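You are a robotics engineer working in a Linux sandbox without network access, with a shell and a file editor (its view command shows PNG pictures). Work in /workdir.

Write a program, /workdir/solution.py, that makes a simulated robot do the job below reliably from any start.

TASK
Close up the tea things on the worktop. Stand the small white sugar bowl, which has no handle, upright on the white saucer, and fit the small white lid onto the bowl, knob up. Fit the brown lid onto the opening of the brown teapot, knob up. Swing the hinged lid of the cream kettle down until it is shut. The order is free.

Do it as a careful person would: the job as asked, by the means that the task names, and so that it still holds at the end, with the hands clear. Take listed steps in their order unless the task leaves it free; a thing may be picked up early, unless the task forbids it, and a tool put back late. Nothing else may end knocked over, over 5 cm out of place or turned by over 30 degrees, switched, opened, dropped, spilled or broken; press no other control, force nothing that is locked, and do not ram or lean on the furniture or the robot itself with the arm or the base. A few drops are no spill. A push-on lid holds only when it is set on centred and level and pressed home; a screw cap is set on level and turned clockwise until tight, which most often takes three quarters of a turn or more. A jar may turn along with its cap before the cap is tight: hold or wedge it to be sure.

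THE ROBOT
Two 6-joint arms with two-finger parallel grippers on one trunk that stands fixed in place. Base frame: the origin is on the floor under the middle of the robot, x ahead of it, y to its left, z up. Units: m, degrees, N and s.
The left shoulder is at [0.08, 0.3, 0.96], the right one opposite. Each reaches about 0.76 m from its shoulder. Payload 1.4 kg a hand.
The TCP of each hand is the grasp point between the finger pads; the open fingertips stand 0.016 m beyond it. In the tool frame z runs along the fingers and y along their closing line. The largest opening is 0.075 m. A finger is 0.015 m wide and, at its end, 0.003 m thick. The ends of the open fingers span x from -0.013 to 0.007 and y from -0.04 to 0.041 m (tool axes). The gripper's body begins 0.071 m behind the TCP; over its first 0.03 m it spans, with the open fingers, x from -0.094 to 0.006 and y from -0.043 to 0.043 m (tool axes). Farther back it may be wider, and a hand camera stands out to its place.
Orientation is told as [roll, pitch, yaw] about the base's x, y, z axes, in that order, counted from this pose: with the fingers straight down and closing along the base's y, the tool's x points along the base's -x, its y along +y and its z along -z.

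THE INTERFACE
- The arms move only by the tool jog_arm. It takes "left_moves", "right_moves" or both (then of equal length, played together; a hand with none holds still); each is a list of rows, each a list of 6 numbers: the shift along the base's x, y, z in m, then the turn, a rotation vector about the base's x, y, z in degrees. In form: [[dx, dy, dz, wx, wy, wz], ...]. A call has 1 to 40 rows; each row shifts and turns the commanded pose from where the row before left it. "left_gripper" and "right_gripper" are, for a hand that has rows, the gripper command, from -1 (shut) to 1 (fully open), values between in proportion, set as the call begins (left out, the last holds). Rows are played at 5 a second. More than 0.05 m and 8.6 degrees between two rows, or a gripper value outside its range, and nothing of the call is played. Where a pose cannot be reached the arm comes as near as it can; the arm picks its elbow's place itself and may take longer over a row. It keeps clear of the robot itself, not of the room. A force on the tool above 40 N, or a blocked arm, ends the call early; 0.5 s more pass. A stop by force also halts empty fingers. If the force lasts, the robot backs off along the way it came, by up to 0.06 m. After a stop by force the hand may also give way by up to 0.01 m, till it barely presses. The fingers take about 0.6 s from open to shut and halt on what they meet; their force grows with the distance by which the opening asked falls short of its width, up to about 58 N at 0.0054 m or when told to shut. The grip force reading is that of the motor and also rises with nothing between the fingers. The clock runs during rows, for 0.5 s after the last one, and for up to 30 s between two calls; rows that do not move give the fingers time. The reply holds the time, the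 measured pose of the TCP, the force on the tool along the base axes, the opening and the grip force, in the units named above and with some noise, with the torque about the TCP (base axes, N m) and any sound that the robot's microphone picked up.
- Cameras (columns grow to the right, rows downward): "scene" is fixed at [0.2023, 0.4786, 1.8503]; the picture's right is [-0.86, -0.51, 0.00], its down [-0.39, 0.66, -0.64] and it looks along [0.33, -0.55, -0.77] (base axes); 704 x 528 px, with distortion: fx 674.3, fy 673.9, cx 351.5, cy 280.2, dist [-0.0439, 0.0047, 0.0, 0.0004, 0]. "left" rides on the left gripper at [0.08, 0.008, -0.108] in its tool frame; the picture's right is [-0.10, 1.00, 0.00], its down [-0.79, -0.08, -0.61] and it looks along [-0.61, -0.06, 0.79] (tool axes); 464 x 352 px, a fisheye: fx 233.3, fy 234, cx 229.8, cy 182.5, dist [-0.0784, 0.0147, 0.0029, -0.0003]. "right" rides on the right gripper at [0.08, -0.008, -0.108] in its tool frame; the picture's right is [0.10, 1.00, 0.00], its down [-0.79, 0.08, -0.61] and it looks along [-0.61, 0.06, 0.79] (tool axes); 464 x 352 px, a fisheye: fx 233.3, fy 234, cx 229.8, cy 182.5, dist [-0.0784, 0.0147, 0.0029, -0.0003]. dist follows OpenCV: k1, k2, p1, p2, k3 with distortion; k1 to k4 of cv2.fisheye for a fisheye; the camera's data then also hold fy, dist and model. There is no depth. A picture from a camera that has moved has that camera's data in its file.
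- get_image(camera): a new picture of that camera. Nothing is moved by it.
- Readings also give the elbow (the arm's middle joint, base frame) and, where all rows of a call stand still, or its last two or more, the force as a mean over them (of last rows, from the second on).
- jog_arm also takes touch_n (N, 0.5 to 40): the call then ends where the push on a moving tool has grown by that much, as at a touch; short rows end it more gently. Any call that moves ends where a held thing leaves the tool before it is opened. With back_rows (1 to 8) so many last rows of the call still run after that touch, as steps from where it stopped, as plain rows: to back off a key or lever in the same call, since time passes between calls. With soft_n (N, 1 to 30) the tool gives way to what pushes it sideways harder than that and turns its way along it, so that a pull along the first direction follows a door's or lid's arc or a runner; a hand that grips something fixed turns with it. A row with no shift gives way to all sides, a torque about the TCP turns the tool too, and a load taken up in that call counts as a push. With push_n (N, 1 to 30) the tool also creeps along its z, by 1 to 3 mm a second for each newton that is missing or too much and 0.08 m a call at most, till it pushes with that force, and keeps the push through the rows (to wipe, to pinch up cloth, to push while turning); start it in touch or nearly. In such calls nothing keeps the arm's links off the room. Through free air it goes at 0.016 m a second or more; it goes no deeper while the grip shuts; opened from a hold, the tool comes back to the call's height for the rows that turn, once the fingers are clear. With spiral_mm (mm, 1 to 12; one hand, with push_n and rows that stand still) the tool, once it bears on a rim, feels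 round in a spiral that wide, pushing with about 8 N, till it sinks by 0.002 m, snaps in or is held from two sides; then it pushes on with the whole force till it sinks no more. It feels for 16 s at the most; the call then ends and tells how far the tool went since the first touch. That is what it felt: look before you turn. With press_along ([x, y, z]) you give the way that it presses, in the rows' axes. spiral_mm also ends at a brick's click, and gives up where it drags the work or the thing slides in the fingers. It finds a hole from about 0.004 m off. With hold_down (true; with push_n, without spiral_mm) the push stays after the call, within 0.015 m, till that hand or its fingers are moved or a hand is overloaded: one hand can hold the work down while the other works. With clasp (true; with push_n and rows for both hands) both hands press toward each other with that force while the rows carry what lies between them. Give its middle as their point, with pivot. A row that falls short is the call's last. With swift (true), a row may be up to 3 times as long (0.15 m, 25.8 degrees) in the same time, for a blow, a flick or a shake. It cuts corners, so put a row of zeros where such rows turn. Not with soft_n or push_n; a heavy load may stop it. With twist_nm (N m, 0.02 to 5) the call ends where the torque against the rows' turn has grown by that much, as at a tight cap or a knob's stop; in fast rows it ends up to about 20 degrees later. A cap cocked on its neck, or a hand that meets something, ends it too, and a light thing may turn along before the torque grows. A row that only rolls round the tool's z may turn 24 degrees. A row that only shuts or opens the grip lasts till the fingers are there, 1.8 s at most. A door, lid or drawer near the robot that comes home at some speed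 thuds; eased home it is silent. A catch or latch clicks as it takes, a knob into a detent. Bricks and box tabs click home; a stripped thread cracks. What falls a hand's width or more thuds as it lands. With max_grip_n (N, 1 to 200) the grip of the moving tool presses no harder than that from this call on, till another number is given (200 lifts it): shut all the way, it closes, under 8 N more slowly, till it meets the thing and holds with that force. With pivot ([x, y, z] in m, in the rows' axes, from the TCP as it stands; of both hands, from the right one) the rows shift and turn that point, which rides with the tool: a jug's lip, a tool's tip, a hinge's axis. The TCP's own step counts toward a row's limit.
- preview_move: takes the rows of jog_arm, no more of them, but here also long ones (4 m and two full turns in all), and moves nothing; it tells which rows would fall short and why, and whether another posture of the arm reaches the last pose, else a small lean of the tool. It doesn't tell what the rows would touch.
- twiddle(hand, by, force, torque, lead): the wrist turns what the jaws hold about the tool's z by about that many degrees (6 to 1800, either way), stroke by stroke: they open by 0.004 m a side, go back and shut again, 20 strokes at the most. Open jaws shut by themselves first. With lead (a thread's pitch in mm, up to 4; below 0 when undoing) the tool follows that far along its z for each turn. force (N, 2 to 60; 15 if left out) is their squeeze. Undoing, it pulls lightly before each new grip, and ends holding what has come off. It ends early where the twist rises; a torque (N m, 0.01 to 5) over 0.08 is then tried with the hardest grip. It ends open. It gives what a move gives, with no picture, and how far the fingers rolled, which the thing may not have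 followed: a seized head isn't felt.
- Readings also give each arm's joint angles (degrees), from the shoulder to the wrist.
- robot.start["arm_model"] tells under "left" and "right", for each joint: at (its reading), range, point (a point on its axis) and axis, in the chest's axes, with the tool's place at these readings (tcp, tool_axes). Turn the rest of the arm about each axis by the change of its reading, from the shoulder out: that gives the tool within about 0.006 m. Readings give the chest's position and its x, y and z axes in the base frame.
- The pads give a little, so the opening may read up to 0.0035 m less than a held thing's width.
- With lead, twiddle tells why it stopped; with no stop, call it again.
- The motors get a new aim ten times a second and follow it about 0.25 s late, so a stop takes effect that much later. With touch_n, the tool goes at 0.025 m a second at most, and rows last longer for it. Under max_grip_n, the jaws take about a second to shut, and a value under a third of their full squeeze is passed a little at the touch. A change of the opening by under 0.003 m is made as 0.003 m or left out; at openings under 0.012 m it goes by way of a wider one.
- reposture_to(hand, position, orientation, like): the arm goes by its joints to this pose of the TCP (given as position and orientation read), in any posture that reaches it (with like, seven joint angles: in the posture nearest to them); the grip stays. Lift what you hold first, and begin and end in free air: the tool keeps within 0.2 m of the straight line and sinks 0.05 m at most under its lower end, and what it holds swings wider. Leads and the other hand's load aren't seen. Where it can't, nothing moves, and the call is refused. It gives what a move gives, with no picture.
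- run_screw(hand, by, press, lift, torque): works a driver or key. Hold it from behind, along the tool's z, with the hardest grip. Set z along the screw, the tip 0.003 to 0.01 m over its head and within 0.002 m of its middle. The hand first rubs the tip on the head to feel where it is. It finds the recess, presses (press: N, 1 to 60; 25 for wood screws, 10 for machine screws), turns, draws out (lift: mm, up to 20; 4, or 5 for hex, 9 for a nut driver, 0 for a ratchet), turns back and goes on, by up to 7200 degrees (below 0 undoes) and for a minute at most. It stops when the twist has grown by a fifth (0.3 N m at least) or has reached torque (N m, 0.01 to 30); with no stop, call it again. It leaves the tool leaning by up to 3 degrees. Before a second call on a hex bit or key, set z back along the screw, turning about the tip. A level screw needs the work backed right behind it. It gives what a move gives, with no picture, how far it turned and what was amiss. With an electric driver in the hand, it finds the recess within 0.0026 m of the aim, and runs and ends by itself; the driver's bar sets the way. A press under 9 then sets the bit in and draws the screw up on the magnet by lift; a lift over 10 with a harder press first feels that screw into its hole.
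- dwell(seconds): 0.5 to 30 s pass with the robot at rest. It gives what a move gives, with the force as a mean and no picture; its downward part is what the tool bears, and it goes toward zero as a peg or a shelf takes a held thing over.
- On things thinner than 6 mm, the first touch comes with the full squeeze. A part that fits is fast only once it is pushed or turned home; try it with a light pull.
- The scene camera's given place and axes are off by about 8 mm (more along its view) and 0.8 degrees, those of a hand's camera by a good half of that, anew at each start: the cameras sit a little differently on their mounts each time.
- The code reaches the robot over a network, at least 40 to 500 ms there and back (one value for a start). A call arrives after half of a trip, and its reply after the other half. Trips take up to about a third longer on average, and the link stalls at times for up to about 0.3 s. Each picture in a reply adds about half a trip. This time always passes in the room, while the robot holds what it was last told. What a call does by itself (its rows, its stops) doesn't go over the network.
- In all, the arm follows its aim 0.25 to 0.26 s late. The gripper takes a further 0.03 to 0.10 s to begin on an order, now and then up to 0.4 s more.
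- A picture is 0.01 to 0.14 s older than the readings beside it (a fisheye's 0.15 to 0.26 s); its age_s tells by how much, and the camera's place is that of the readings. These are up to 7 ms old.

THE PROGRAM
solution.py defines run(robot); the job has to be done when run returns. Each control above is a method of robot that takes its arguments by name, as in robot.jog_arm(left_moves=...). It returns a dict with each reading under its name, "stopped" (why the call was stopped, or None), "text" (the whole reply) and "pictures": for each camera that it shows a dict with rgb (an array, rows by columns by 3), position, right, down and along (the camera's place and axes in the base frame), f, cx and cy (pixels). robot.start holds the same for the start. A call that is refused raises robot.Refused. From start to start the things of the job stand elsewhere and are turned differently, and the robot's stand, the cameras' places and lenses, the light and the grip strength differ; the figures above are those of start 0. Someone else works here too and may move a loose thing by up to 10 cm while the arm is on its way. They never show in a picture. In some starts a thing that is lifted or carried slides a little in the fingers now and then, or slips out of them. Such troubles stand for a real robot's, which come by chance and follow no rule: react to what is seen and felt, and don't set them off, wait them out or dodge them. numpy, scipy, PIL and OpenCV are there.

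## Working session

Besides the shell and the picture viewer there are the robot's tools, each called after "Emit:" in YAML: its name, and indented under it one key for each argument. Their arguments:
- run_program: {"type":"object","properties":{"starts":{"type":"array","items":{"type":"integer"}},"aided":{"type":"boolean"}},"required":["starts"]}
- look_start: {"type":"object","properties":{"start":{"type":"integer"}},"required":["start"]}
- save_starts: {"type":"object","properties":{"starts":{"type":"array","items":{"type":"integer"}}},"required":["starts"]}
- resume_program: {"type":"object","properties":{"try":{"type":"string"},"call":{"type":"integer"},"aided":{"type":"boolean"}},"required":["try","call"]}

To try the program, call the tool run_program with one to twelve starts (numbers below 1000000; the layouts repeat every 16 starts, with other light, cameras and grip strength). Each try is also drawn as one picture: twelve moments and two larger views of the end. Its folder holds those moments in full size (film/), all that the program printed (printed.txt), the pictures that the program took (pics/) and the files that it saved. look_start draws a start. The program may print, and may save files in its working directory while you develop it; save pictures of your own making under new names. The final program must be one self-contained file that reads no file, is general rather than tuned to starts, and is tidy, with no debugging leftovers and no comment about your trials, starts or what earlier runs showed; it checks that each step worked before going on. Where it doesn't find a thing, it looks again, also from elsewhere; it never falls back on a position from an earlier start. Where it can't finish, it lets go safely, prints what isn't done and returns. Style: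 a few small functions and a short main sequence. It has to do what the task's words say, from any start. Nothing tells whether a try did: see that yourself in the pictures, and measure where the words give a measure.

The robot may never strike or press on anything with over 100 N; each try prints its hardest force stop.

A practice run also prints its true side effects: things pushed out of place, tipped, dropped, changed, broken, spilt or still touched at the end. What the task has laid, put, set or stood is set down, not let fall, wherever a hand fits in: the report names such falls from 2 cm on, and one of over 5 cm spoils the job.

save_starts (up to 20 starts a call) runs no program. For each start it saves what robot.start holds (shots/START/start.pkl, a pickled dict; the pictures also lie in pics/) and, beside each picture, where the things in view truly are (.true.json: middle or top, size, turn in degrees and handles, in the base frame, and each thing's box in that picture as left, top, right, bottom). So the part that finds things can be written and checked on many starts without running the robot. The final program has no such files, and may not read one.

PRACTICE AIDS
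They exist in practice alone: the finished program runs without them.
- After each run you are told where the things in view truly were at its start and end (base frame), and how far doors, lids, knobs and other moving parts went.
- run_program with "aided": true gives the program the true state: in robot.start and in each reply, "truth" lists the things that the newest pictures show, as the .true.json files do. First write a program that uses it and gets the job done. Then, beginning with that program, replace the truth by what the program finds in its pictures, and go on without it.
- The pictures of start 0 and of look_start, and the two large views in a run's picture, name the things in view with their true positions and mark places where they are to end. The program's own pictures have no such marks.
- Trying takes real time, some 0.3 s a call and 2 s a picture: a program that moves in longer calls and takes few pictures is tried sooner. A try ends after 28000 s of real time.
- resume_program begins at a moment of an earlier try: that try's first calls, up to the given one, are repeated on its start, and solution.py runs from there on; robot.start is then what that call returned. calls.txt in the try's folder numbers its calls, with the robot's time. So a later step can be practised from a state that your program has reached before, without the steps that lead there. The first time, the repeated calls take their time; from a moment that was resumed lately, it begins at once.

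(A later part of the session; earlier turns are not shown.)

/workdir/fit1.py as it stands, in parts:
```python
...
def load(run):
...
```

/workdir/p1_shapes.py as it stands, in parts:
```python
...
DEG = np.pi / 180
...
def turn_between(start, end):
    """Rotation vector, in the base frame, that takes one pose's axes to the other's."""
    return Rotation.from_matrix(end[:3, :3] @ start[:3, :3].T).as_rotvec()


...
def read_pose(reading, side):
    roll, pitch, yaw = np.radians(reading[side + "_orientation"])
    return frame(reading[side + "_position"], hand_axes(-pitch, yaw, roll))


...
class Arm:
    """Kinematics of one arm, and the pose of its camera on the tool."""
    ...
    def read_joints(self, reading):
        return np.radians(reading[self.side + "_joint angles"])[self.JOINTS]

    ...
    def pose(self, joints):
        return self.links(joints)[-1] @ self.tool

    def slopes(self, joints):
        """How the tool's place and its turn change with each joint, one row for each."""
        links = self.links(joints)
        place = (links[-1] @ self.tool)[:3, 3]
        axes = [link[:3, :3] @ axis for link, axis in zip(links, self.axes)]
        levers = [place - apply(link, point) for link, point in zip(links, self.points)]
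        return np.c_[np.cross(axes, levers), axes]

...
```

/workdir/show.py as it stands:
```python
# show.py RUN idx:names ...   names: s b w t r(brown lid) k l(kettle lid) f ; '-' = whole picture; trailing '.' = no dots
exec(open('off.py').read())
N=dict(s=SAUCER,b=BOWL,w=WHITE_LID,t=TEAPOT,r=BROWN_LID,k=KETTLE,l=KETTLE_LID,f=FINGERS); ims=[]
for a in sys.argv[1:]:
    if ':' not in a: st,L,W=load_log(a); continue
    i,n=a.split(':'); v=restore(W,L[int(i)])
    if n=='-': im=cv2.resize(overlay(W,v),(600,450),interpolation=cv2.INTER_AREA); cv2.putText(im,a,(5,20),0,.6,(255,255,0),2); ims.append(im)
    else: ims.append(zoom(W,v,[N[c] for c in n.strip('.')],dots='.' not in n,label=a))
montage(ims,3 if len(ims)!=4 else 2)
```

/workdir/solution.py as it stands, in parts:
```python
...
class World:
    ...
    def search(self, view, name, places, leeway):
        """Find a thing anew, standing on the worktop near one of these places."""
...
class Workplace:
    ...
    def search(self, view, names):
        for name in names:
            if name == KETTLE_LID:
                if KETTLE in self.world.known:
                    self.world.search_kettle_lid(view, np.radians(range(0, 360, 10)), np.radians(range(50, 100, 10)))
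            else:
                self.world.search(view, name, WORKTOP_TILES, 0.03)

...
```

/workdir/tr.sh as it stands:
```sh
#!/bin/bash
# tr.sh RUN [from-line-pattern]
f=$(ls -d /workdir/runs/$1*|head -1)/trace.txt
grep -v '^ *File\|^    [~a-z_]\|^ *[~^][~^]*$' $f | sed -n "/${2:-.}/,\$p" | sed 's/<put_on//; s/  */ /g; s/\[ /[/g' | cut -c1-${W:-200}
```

View /workdir/v/a.png

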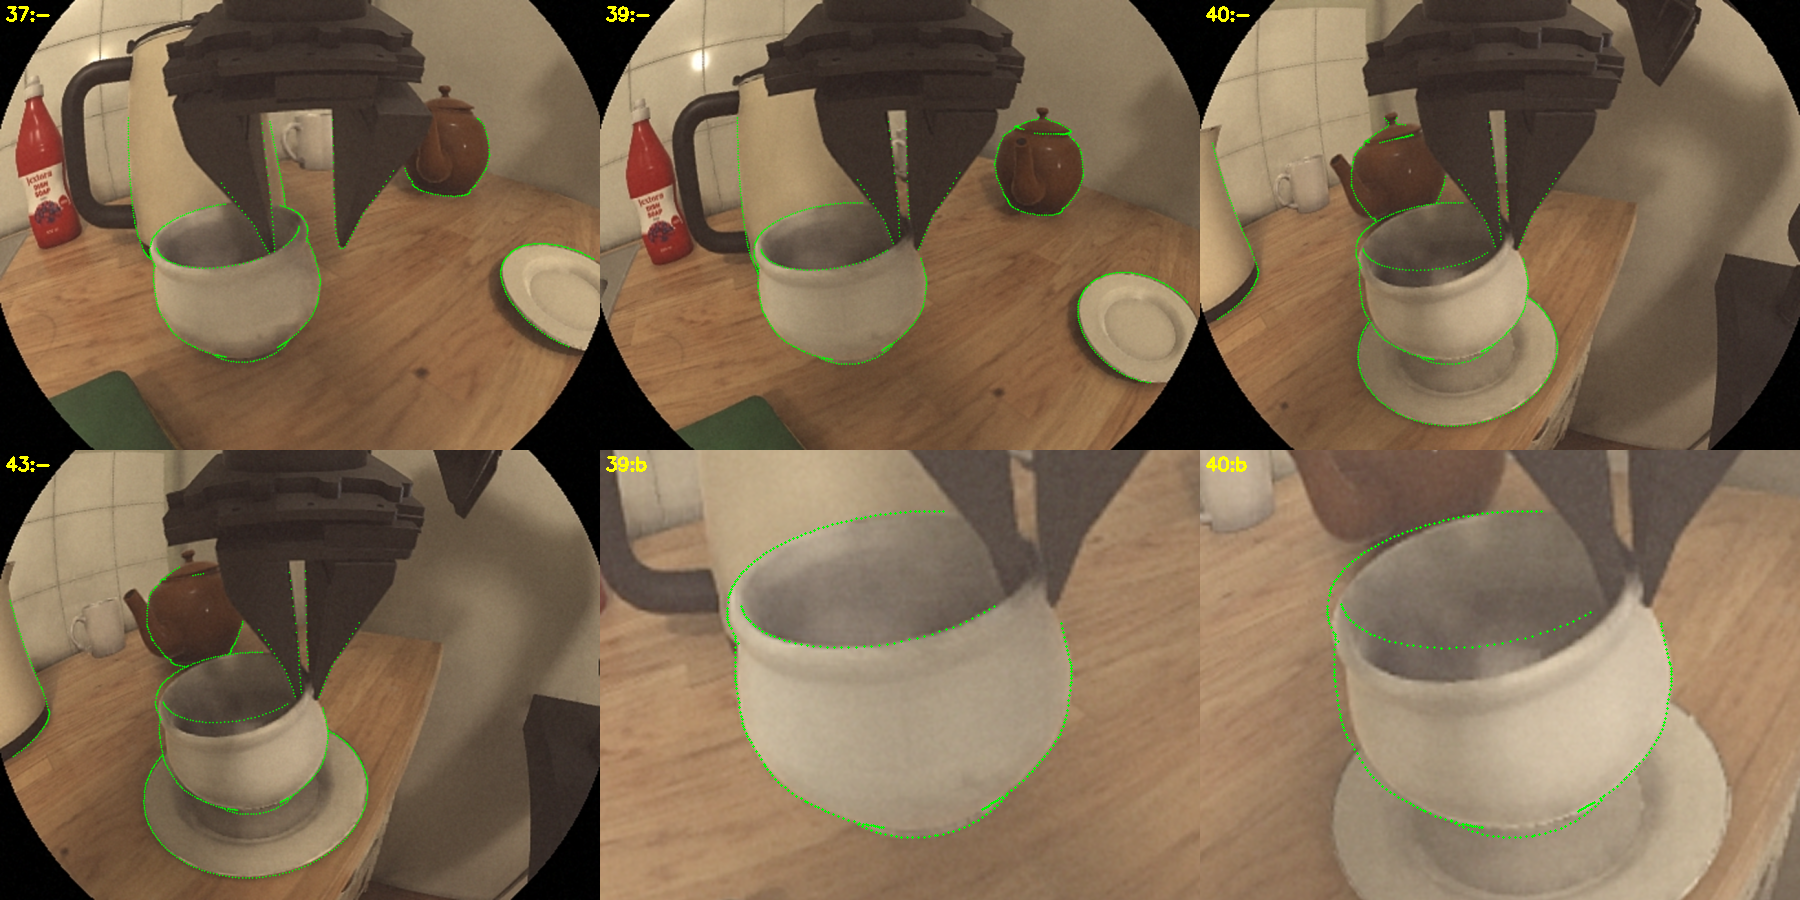

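```bash
cd /workdir && W=220 ./tr.sh 013_start0 'tip_kettle' | grep -v 'TRUE lid \[81\|^ look' | head -48 | sed 's/<shut_kettle//'
```

```text
#13 t37 l travel<tip_kettle_lid p [564.1 136.3 1186.7] o [2.5 -58.5 -21.2] w74.9 g0 F [-2.3 0.1 -1.5] 
#15 t40 l travel<tip_kettle_lid p [644.7 138. 1191.8] o [4.9 -73. -20.8] w74.9 g0 F [0.6 -0.9 1.3] 
#17 t43 l grip<tip_kettle_lid p [645.9 138.7 1191.9] o [4.5 -72.9 -20.4] w0.0 g44 F [-4.4 0.6 -2.8] 
#18 t45 l travel<tip_kettle_lid p [705.6 137.6 1192.1] o [12.9 -84.3 -27.3] w0.0 g44 F [-3.6 0.4 -1.8] 
#19 t52 l travel<tip_kettle_lid p [711.7 42.3 1139.6] o [13.1 -84.8 -34.6] w0.0 g44 F [4.3 -1.6 1.8] 
#20 t54 l travel<tip_kettle_lid p [653.8 41.9 1143.6] o [4.1 -73.1 -27.8] w0.0 g44 F [10. -4. 4.5] 
#21 t56 l grip<latch_kettle_lid p [654.4 42.4 1143.6] o [4.1 -73.1 -27.8] w50.4 g0 F [1.8 -0.5 1.1] 
#22 t59 l travel<latch_kettle_lid p [675.5 70.4 1138.5] o [169.8 -83.3 169.8] w50.4 g0 F [4. -2.5 1.9] 
 TRUE lid [2.8]
#24 t62 l travel<latch_kettle_lid p [716.1 56.3 1140.8] o [172.8 -81.1 167. ] w50.4 g0 F [-8.5 2.4 -1.8] 
 TRUE lid [2.8]
#26 t66 l nudge<latch_kettle_lid p [739. 49.5 1131.5] o [172.5 -81.3 167.3] w50.4 g0 F [-9.8 3.4 -2.4] 
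 TRUE lid [2.8]
#28 t69 l nudge<latch_kettle_lid p [752.9 45. 1128.2] o [172. -81.7 167.8] w50.4 g0 F [-9.4 2.6 -1.8] 
 TRUE lid [2.8]
#30 t72 l nudge<latch_kettle_lid p [753.1 44.9 1126.4] o [172. -81.8 167.9] w50.4 g0 F [-2.8 1.1 0.7] 
 TRUE lid [2.8]
#32 t74 l grip<latch_kettle_lid p [753.5 44. 1125.2] o [171.9 -82. 167.8] w22.7 g58 F [-10.8 3.5 -0.4] 
#33 t77 l press_down<latch_kettle_lid p [753.1 43.2 1125.2] o [171.3 -81.9 168.2] w22.7 g58 F [-11.1 3.9 -2.5] 
 TRUE lid [2.7]
#35 t82 l press_down<latch_kettle_lid p [754.4 43.2 1125.4] o [171. -81.5 168.6] w22.7 g57 F [-2.7 1. -0.7] 
 TRUE lid [2.6]
#37 t86 l press_down<latch_kettle_lid p [756.2 42. 1125.2] o [172.1 -80.3 167.5] w22.7 g58 F [-2.5 0.6 -2.1] 
 TRUE lid [2.5]
#39 t92 l press_down<latch_kettle_lid p [759.3 41.2 1125.5] o [174.3 -78.7 165.4] w22.7 g58 F [3. -1.3 0. ] 
 TRUE lid [2.5]
#41 t97 l press_down<latch_kettle_lid p [761. 40.1 1125.6] o [175.1 -77.5 164.6] w22.7 g58 F [-1.3 1.5 -1.8] 
 TRUE lid [2.7]
#43 t104 l press_down<latch_kettle_lid p [761.3 39.4 1126.3] o [173.6 -77.2 166.2] w22.7 g58 F [-5.5 2.7 -2. ] 
 TRUE lid [3.1]
#45 t110 l press_down<latch_kettle_lid p [761.8 39.3 1126.6] o [172.1 -76.7 167.8] w22.7 g58 F [-1.6 0.4 -1.3] 
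 TRUE lid [3.0]
#47 t115 l press_down<latch_kettle_lid p [764.1 38.8 1111.6] o [168.2 -77.9 171.6] w22.7 g58 F [-8.3 1.7 1.8] stopped in row 16 (left hand): the arm was blocked; the commanded pose is now the measured one sto
 TRUE lid [2.6]
#49 t118 l press_down<latch_kettle_lid p [759.7 40.4 1114.1] o [161.5 -77. 178.4] w22.7 g58 F [-19.7 6.1 1.7] stopped in row 11 (left hand): the arm was blocked; the commanded pose is now the measured one hea
 TRUE lid [0.1]
#51 t121 l grip<latch_kettle_lid p [761.1 40. 1120.9] o [164.4 -76.3 175.5] w49.7 g0 F [8.8 -2.8 2.5] stops so far: 2
#52 t125 l travel<latch_kettle_lid p [681.9 69.2 1126.6] o [175.6 -82.7 163.9] w49.7 g0 F [8.1 -2.9 1.2] stops so far: 2
 TRUE lid [-0.0]
#54 t133 l travel p [231.5 491.6 1072.4] o [0.3 -29.8 47.7] w49.7 g0 F [-0.1 -1. -1.7] stops so far: 2
#55 t135 r travel<pick_up p [316.5 -244.7 1107.6] o [-0.7 -34.9 12.3] w74.9 g0 F [-1.6 -0.9 -2.2] stops so far: 2
#56 t137 r grip<pick_up p [316.7 -244.6 1107.8] o [-0.8 -35. 12.6] w45.0 g0 F [-1.2 -0.7 -1.6] stops so far: 2
#58 t141 r travel<pick_up p [437.2 -224.8 1018.2] o [-0.8 -58. 11.5] w45.0 g0 F [-0. 0.8 2.4] stops so far: 2
#60 t144 r nudge<pick_up p [434.4 -225.6 986.4] o [-1.1 -57.5 11.4] w45.0 g0 F [0. -0.1 2.4] stops so far: 2
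#62 t147 r nudge<pick_up p [436.8 -224.4 972.3] o [-1.4 -57.7 12.1] w45.0 g0 F [-0.7 -0.1 1.3] stops so far: 2
#64 t149 r nudge<pick_up p [435.6 -224.4 964.4] o [-1. -57.7 11.7] w45.0 g0 F [0.1 0.4 2.5] stops so far: 2
#66 t152 r grip<pick_up p [435.7 -224.7 964. ] o [-1. -57.8 11.6] w18.4 g58 F [0.1 0.2 1.7] stops so far: 2
#67 t154 r travel<set_down p [431.2 -226.3 986.7] o [-1. -56.7 11.6] w18.4 g58 F [0.2 0.7 -3.5] stops so far: 2
```

```bash
cd /workdir && python show.py 013_start0 24:r. 26:r. 28:r. 24:r 26:r 31:rt
```

```text
(no output)
```

View /workdir/v/a.png

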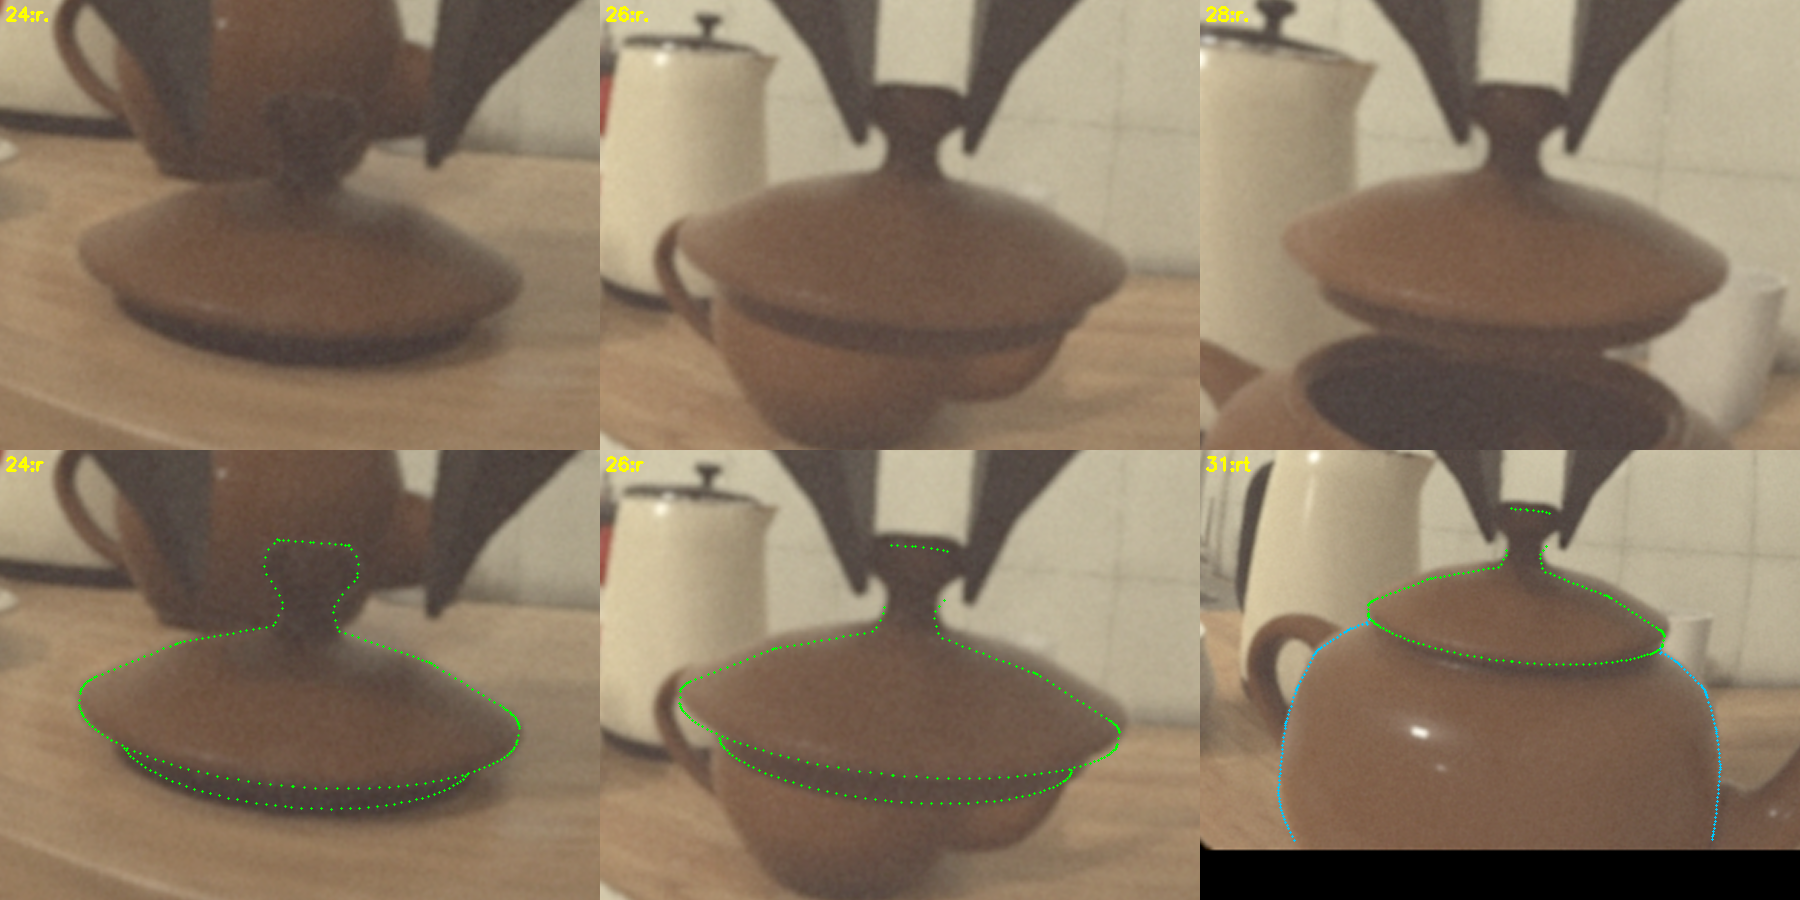

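```bash
cd /workdir
cat p1_shapes.py > solution.py; cat >> solution.py <<'E'
import pickle
np.set_printoptions(precision=1, suppress=True, linewidth=200)
def run(robot):
    st=pickle.load(open('/workdir/shots/0/start.pkl','rb')); arm=Arm(st,'left'); r=robot.start
    q0=arm.read_joints(r); aim=read_pose(r,'left'); K=np.array([55,55,55,14,14,14])
    print('q0',q0/DEG)
    def rows(a,b,n): return [(np.r_[(b-a)[:3,3],np.degrees(turn_between(a,b))]/n).tolist()]*n
    for F in (4,8,12,16,20):
        lead=-F*arm.slopes(q0)[:,2]/K; R=[]
        for k in range(1,9):
            b=arm.pose(q0+lead*k/8); R+=rows(aim,b,1); aim=b
        r=robot.jog_arm(left_moves=R+[[0]*6]*4)
        q=arm.read_joints(r)
        print(F,'lead',lead/DEG,'dq',(q-q0)/DEG,'F',np.array(r.get('left_mean force',[0,0,0])),np.array(r['left_contact_force']),'T',r['left_ft_torque'],r['stopped'],'click' in r['text'],[t['now'] for t in r['truth'] if t['name']=='kettle lid'])
        if r['stopped']: aim=read_pose(r,'left')
        b=arm.pose(q0); r=robot.jog_arm(left_moves=rows(aim,b,10)+[[0]*6]*2); aim=b
        print('   back',(arm.read_joints(r)-q0)/DEG,r['stopped'])
E
```

```text
(no output)
```

Emit:
resume_program:
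  try: "runs/013_start0"
  call: 32
  aided: true

```text
start 0: the program ran to its end; ended at 107 s after 10 calls; force stops 0; side effects: kettle lid is still touched; picture: runs/014_start0/film.png
truly, at the start (base frame, m): sugar bowl middle [0.6, 0.063, 0.942], turned -93.0 degrees; saucer middle [0.439, -0.069, 0.919], turned -172.0 degrees; sugar bowl lid middle [0.467, 0.079, 0.928], turned 0.0 degrees; teapot lid middle [0.441, -0.226, 0.93], turned 0.0 degrees; teapot middle [0.62, -0.154, 0.969], turned 90.0 degrees; kettle lid middle [0.749, 0.103, 1.166], turned to 81.8 degrees (shut 0.0, open 82.0); sponge middle [0.528, 0.19, 0.926]; top pantry counter drawer middle [0.625, -0.119, 0.778], slid to 0.0 (shut 0.0, open 0.475); second pantry counter drawer middle [0.625, -0.119, 0.634], slid to 0.0 (shut 0.0, open 0.475)
truly, at the end (base frame, m): sugar bowl middle [0.6, 0.063, 0.942], turned -93.0 degrees; saucer middle [0.439, -0.069, 0.919], turned -172.0 degrees; sugar bowl lid middle [0.467, 0.079, 0.928], turned 0.0 degrees; teapot lid middle [0.441, -0.226, 0.93], turned 0.0 degrees; teapot middle [0.62, -0.154, 0.969], turned 90.0 degrees; kettle lid middle [0.748, 0.054, 1.109], turned to 0.0 degrees (shut 0.0, open 82.0); kettle middle [0.748, 0.082, 1.008], turned 90.0 degrees; kettle switch middle [0.845, 0.106, 0.932], turned to 0.0 degrees (shut 0.0, open 14.0); dish soap middle [0.868, 0.25, 1.022], turned -90.0 degrees; sponge middle [0.528, 0.19, 0.926]; mug middle [0.9, -0.182, 0.957], turned 90.0 degrees; top pantry counter drawer middle [0.625, -0.119, 0.778], slid to 0.0 (shut 0.0, open 0.475)
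truly, parts that move: kettle lid turns from 0 (shut) to 82 (open) degrees: 81.8 at the start, -0 to 81.8 on the way, 0 at the end; top pantry counter drawer slides from 0 (shut) to 475 (open) mm: 0 at the start, 0 to 0 on the way, 0 at the end; second pantry counter drawer slides from 0 (shut) to 475 (open) mm: 0 at the start, 0 to 0 on the way, 0 at the end; kettle switch turns from 0 (shut) to 14 (open) degrees: 0 at the start, 0 to 0 on the way, 0 at the end
q0 [ 20.3  59.   35.8 -12.7  89.9  -1.1]
4 lead [0.  3.  2.1 4.  0.  0. ] dq [ 0.   0.5  0.2 -1.3 -0.1 -0.3] F [-8.3  2.5  4.1] [-7.6  3.2  4.1] T [0.06, -0.02, 0.04] None False [2.3]
   back [-0.1  0.6 -0.4 -1.2 -0.2 -0.1] None
8 lead [0.  6.  4.1 8.  0.  0. ] dq [ 0.   1.7  0.2 -4.4 -0.4 -1. ] F [-8.2  2.4  8.4] [-6.1  2.8  0.3] T [0.14, 0.51, -0.06] stopped in row 12 (left hand): the arm was blocked; the commanded pose is now the measured one True [-0.0]
   back [ 0.1  0.9 -0.4 -1.4 -0.4 -0.7] None
12 lead [ 0.   9.   6.2 12.   0.   0. ] dq [ 0.   2.4 -0.3 -3.7 -0.5 -1. ] F [-8.7  3.1 13.3] [-2.6  0.   1.4] T [0.19, 0.41, 0.04] stopped in row 12 (left hand): the arm was blocked; the commanded pose is now the measured one False [0.0]
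   back [ 0.1  1.  -0.6 -1.1 -0.4 -0.8] None
16 lead [ 0.  12.   8.2 16.   0.   0.1] dq [ 0.1  1.8  1.1 -3.9 -0.4 -1. ] F [-9.6  3.1 19. ] [-9.4  3.3  3. ] T [0.27, 0.58, 0.13] stopped in row 11 (left hand): the arm was blocked; the commanded pose is now the measured one False [0.0]
   back [ 0.   1.  -0.2 -2.1 -0.4 -0.8] None
20 lead [ 0.  15.  10.3 20.   0.   0.1] dq [ 0.2 -0.1  4.9 -7.  -0.4 -1. ] F [0 0 0] [-26.3   9.3   0.2] T [0.56, 1.56, 0.0] stopped in row 9 (left hand): the arm was blocked; the commanded pose is now the measured one False [0.1]
   back [ 0.  -2.1  5.4 -4.1 -0.6 -0.9] None
```

```bash
cd /workdir && cat p1_shapes.py > solution.py; cat >> solution.py <<'E'
import pickle
np.set_printoptions(precision=1, suppress=True, linewidth=200)
def run(robot):
    st=pickle.load(open('/workdir/shots/0/start.pkl','rb')); arm=Arm(st,'left'); r=robot.start
    q0=arm.read_joints(r); S={'aim':read_pose(r,'left')}; K=np.array([55,55,55,14,14,14])
    def rows_to(q,step):
        aim=arm.pose(q); shift,turning=(aim-S['aim'])[:3,3],np.degrees(turn_between(S['aim'],aim))
        n=int(max(np.linalg.norm(shift)/step,np.linalg.norm(turning)/(240*step)))+1; S['aim']=aim
        return [(np.r_[shift,turning]/n).tolist()]*n
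    for F in (6,7.5,9,11,13):
        lead=-F*arm.slopes(q0)[:,2]/K; step=0.01+F/1200; Z=[[0]*6]
        R=rows_to(q0+lead/2,step)+rows_to(q0+lead,step)+Z*3+rows_to(q0+lead/2,.03)+rows_to(q0,.03)+Z
        t=r['time_s']; r=robot.jog_arm(left_moves=R)
        q=arm.read_joints(r)
        print(F,len(R),round(r['time_s']-t,1),'dq',(q-q0)/DEG,r['stopped'],'click' in r['text'],[t['now'] for t in r['truth'] if t['name']=='kettle lid'], 'reach' in r['text'])
        if r['stopped']: S['aim']=read_pose(r,'left')
E
```

```text
(no output)
```

Emit:
resume_program:
  try: "runs/013_start0"
  call: 32
  aided: true

```text
start 0: the program ran to its end; ended at 100 s after 5 calls; force stops 0; side effects: kettle lid is still touched; picture: runs/015_start0/film.png
truly, at the start (base frame, m): sugar bowl middle [0.6, 0.063, 0.942], turned -93.0 degrees; saucer middle [0.439, -0.069, 0.919], turned -172.0 degrees; sugar bowl lid middle [0.467, 0.079, 0.928], turned 0.0 degrees; teapot lid middle [0.441, -0.226, 0.93], turned 0.0 degrees; teapot middle [0.62, -0.154, 0.969], turned 90.0 degrees; kettle lid middle [0.749, 0.103, 1.166], turned to 81.8 degrees (shut 0.0, open 82.0); sponge middle [0.528, 0.19, 0.926]; top pantry counter drawer middle [0.625, -0.119, 0.778], slid to 0.0 (shut 0.0, open 0.475); second pantry counter drawer middle [0.625, -0.119, 0.634], slid to 0.0 (shut 0.0, open 0.475)
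truly, at the end (base frame, m): sugar bowl middle [0.6, 0.063, 0.942], turned -93.0 degrees; saucer middle [0.439, -0.069, 0.919], turned -172.0 degrees; sugar bowl lid middle [0.467, 0.079, 0.928], turned 0.0 degrees; teapot lid middle [0.441, -0.226, 0.93], turned 0.0 degrees; teapot middle [0.62, -0.154, 0.969], turned 90.0 degrees; kettle lid middle [0.754, 0.054, 1.109], turned to 0.0 degrees (shut 0.0, open 82.0); kettle middle [0.755, 0.082, 1.008], turned 90.0 degrees; kettle switch middle [0.851, 0.106, 0.932], turned to 0.0 degrees (shut 0.0, open 14.0); dish soap middle [0.868, 0.25, 1.022], turned -90.0 degrees; sponge middle [0.528, 0.19, 0.926]; mug middle [0.9, -0.182, 0.957], turned 90.0 degrees; top pantry counter drawer middle [0.625, -0.119, 0.778], slid to 0.0 (shut 0.0, open 0.475)
truly, parts that move: kettle lid turns from 0 (shut) to 82 (open) degrees: 81.8 at the start, 0 to 81.8 on the way, 0 at the end; top pantry counter drawer slides from 0 (shut) to 475 (open) mm: 0 at the start, 0 to 0 on the way, 0 at the end; second pantry counter drawer slides from 0 (shut) to 475 (open) mm: 0 at the start, 0 to 0 on the way, 0 at the end; kettle switch turns from 0 (shut) to 14 (open) degrees: 0 at the start, 0 to 0 on the way, 0 at the end
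6 16 4.2 dq [-0.1  1.   0.  -3.  -0.1 -0.1] None False [2.5] False
7.5 20 4.8 dq [-0.1  1.4 -0.3 -3.8 -0.2  0. ] None False [2.5] False
9 20 4.9 dq [ 0.   1.5  0.  -3.5 -0.4 -0.9] None True [0.0] False
11 24 6.0 dq [-0.1  1.2 -0.1 -2.8 -0.6 -0.9] None False [-0.0] False
13 24 5.7 dq [-0.1  1.7 -1.  -2.2 -0.5 -1. ] None False [-0.0] False
```

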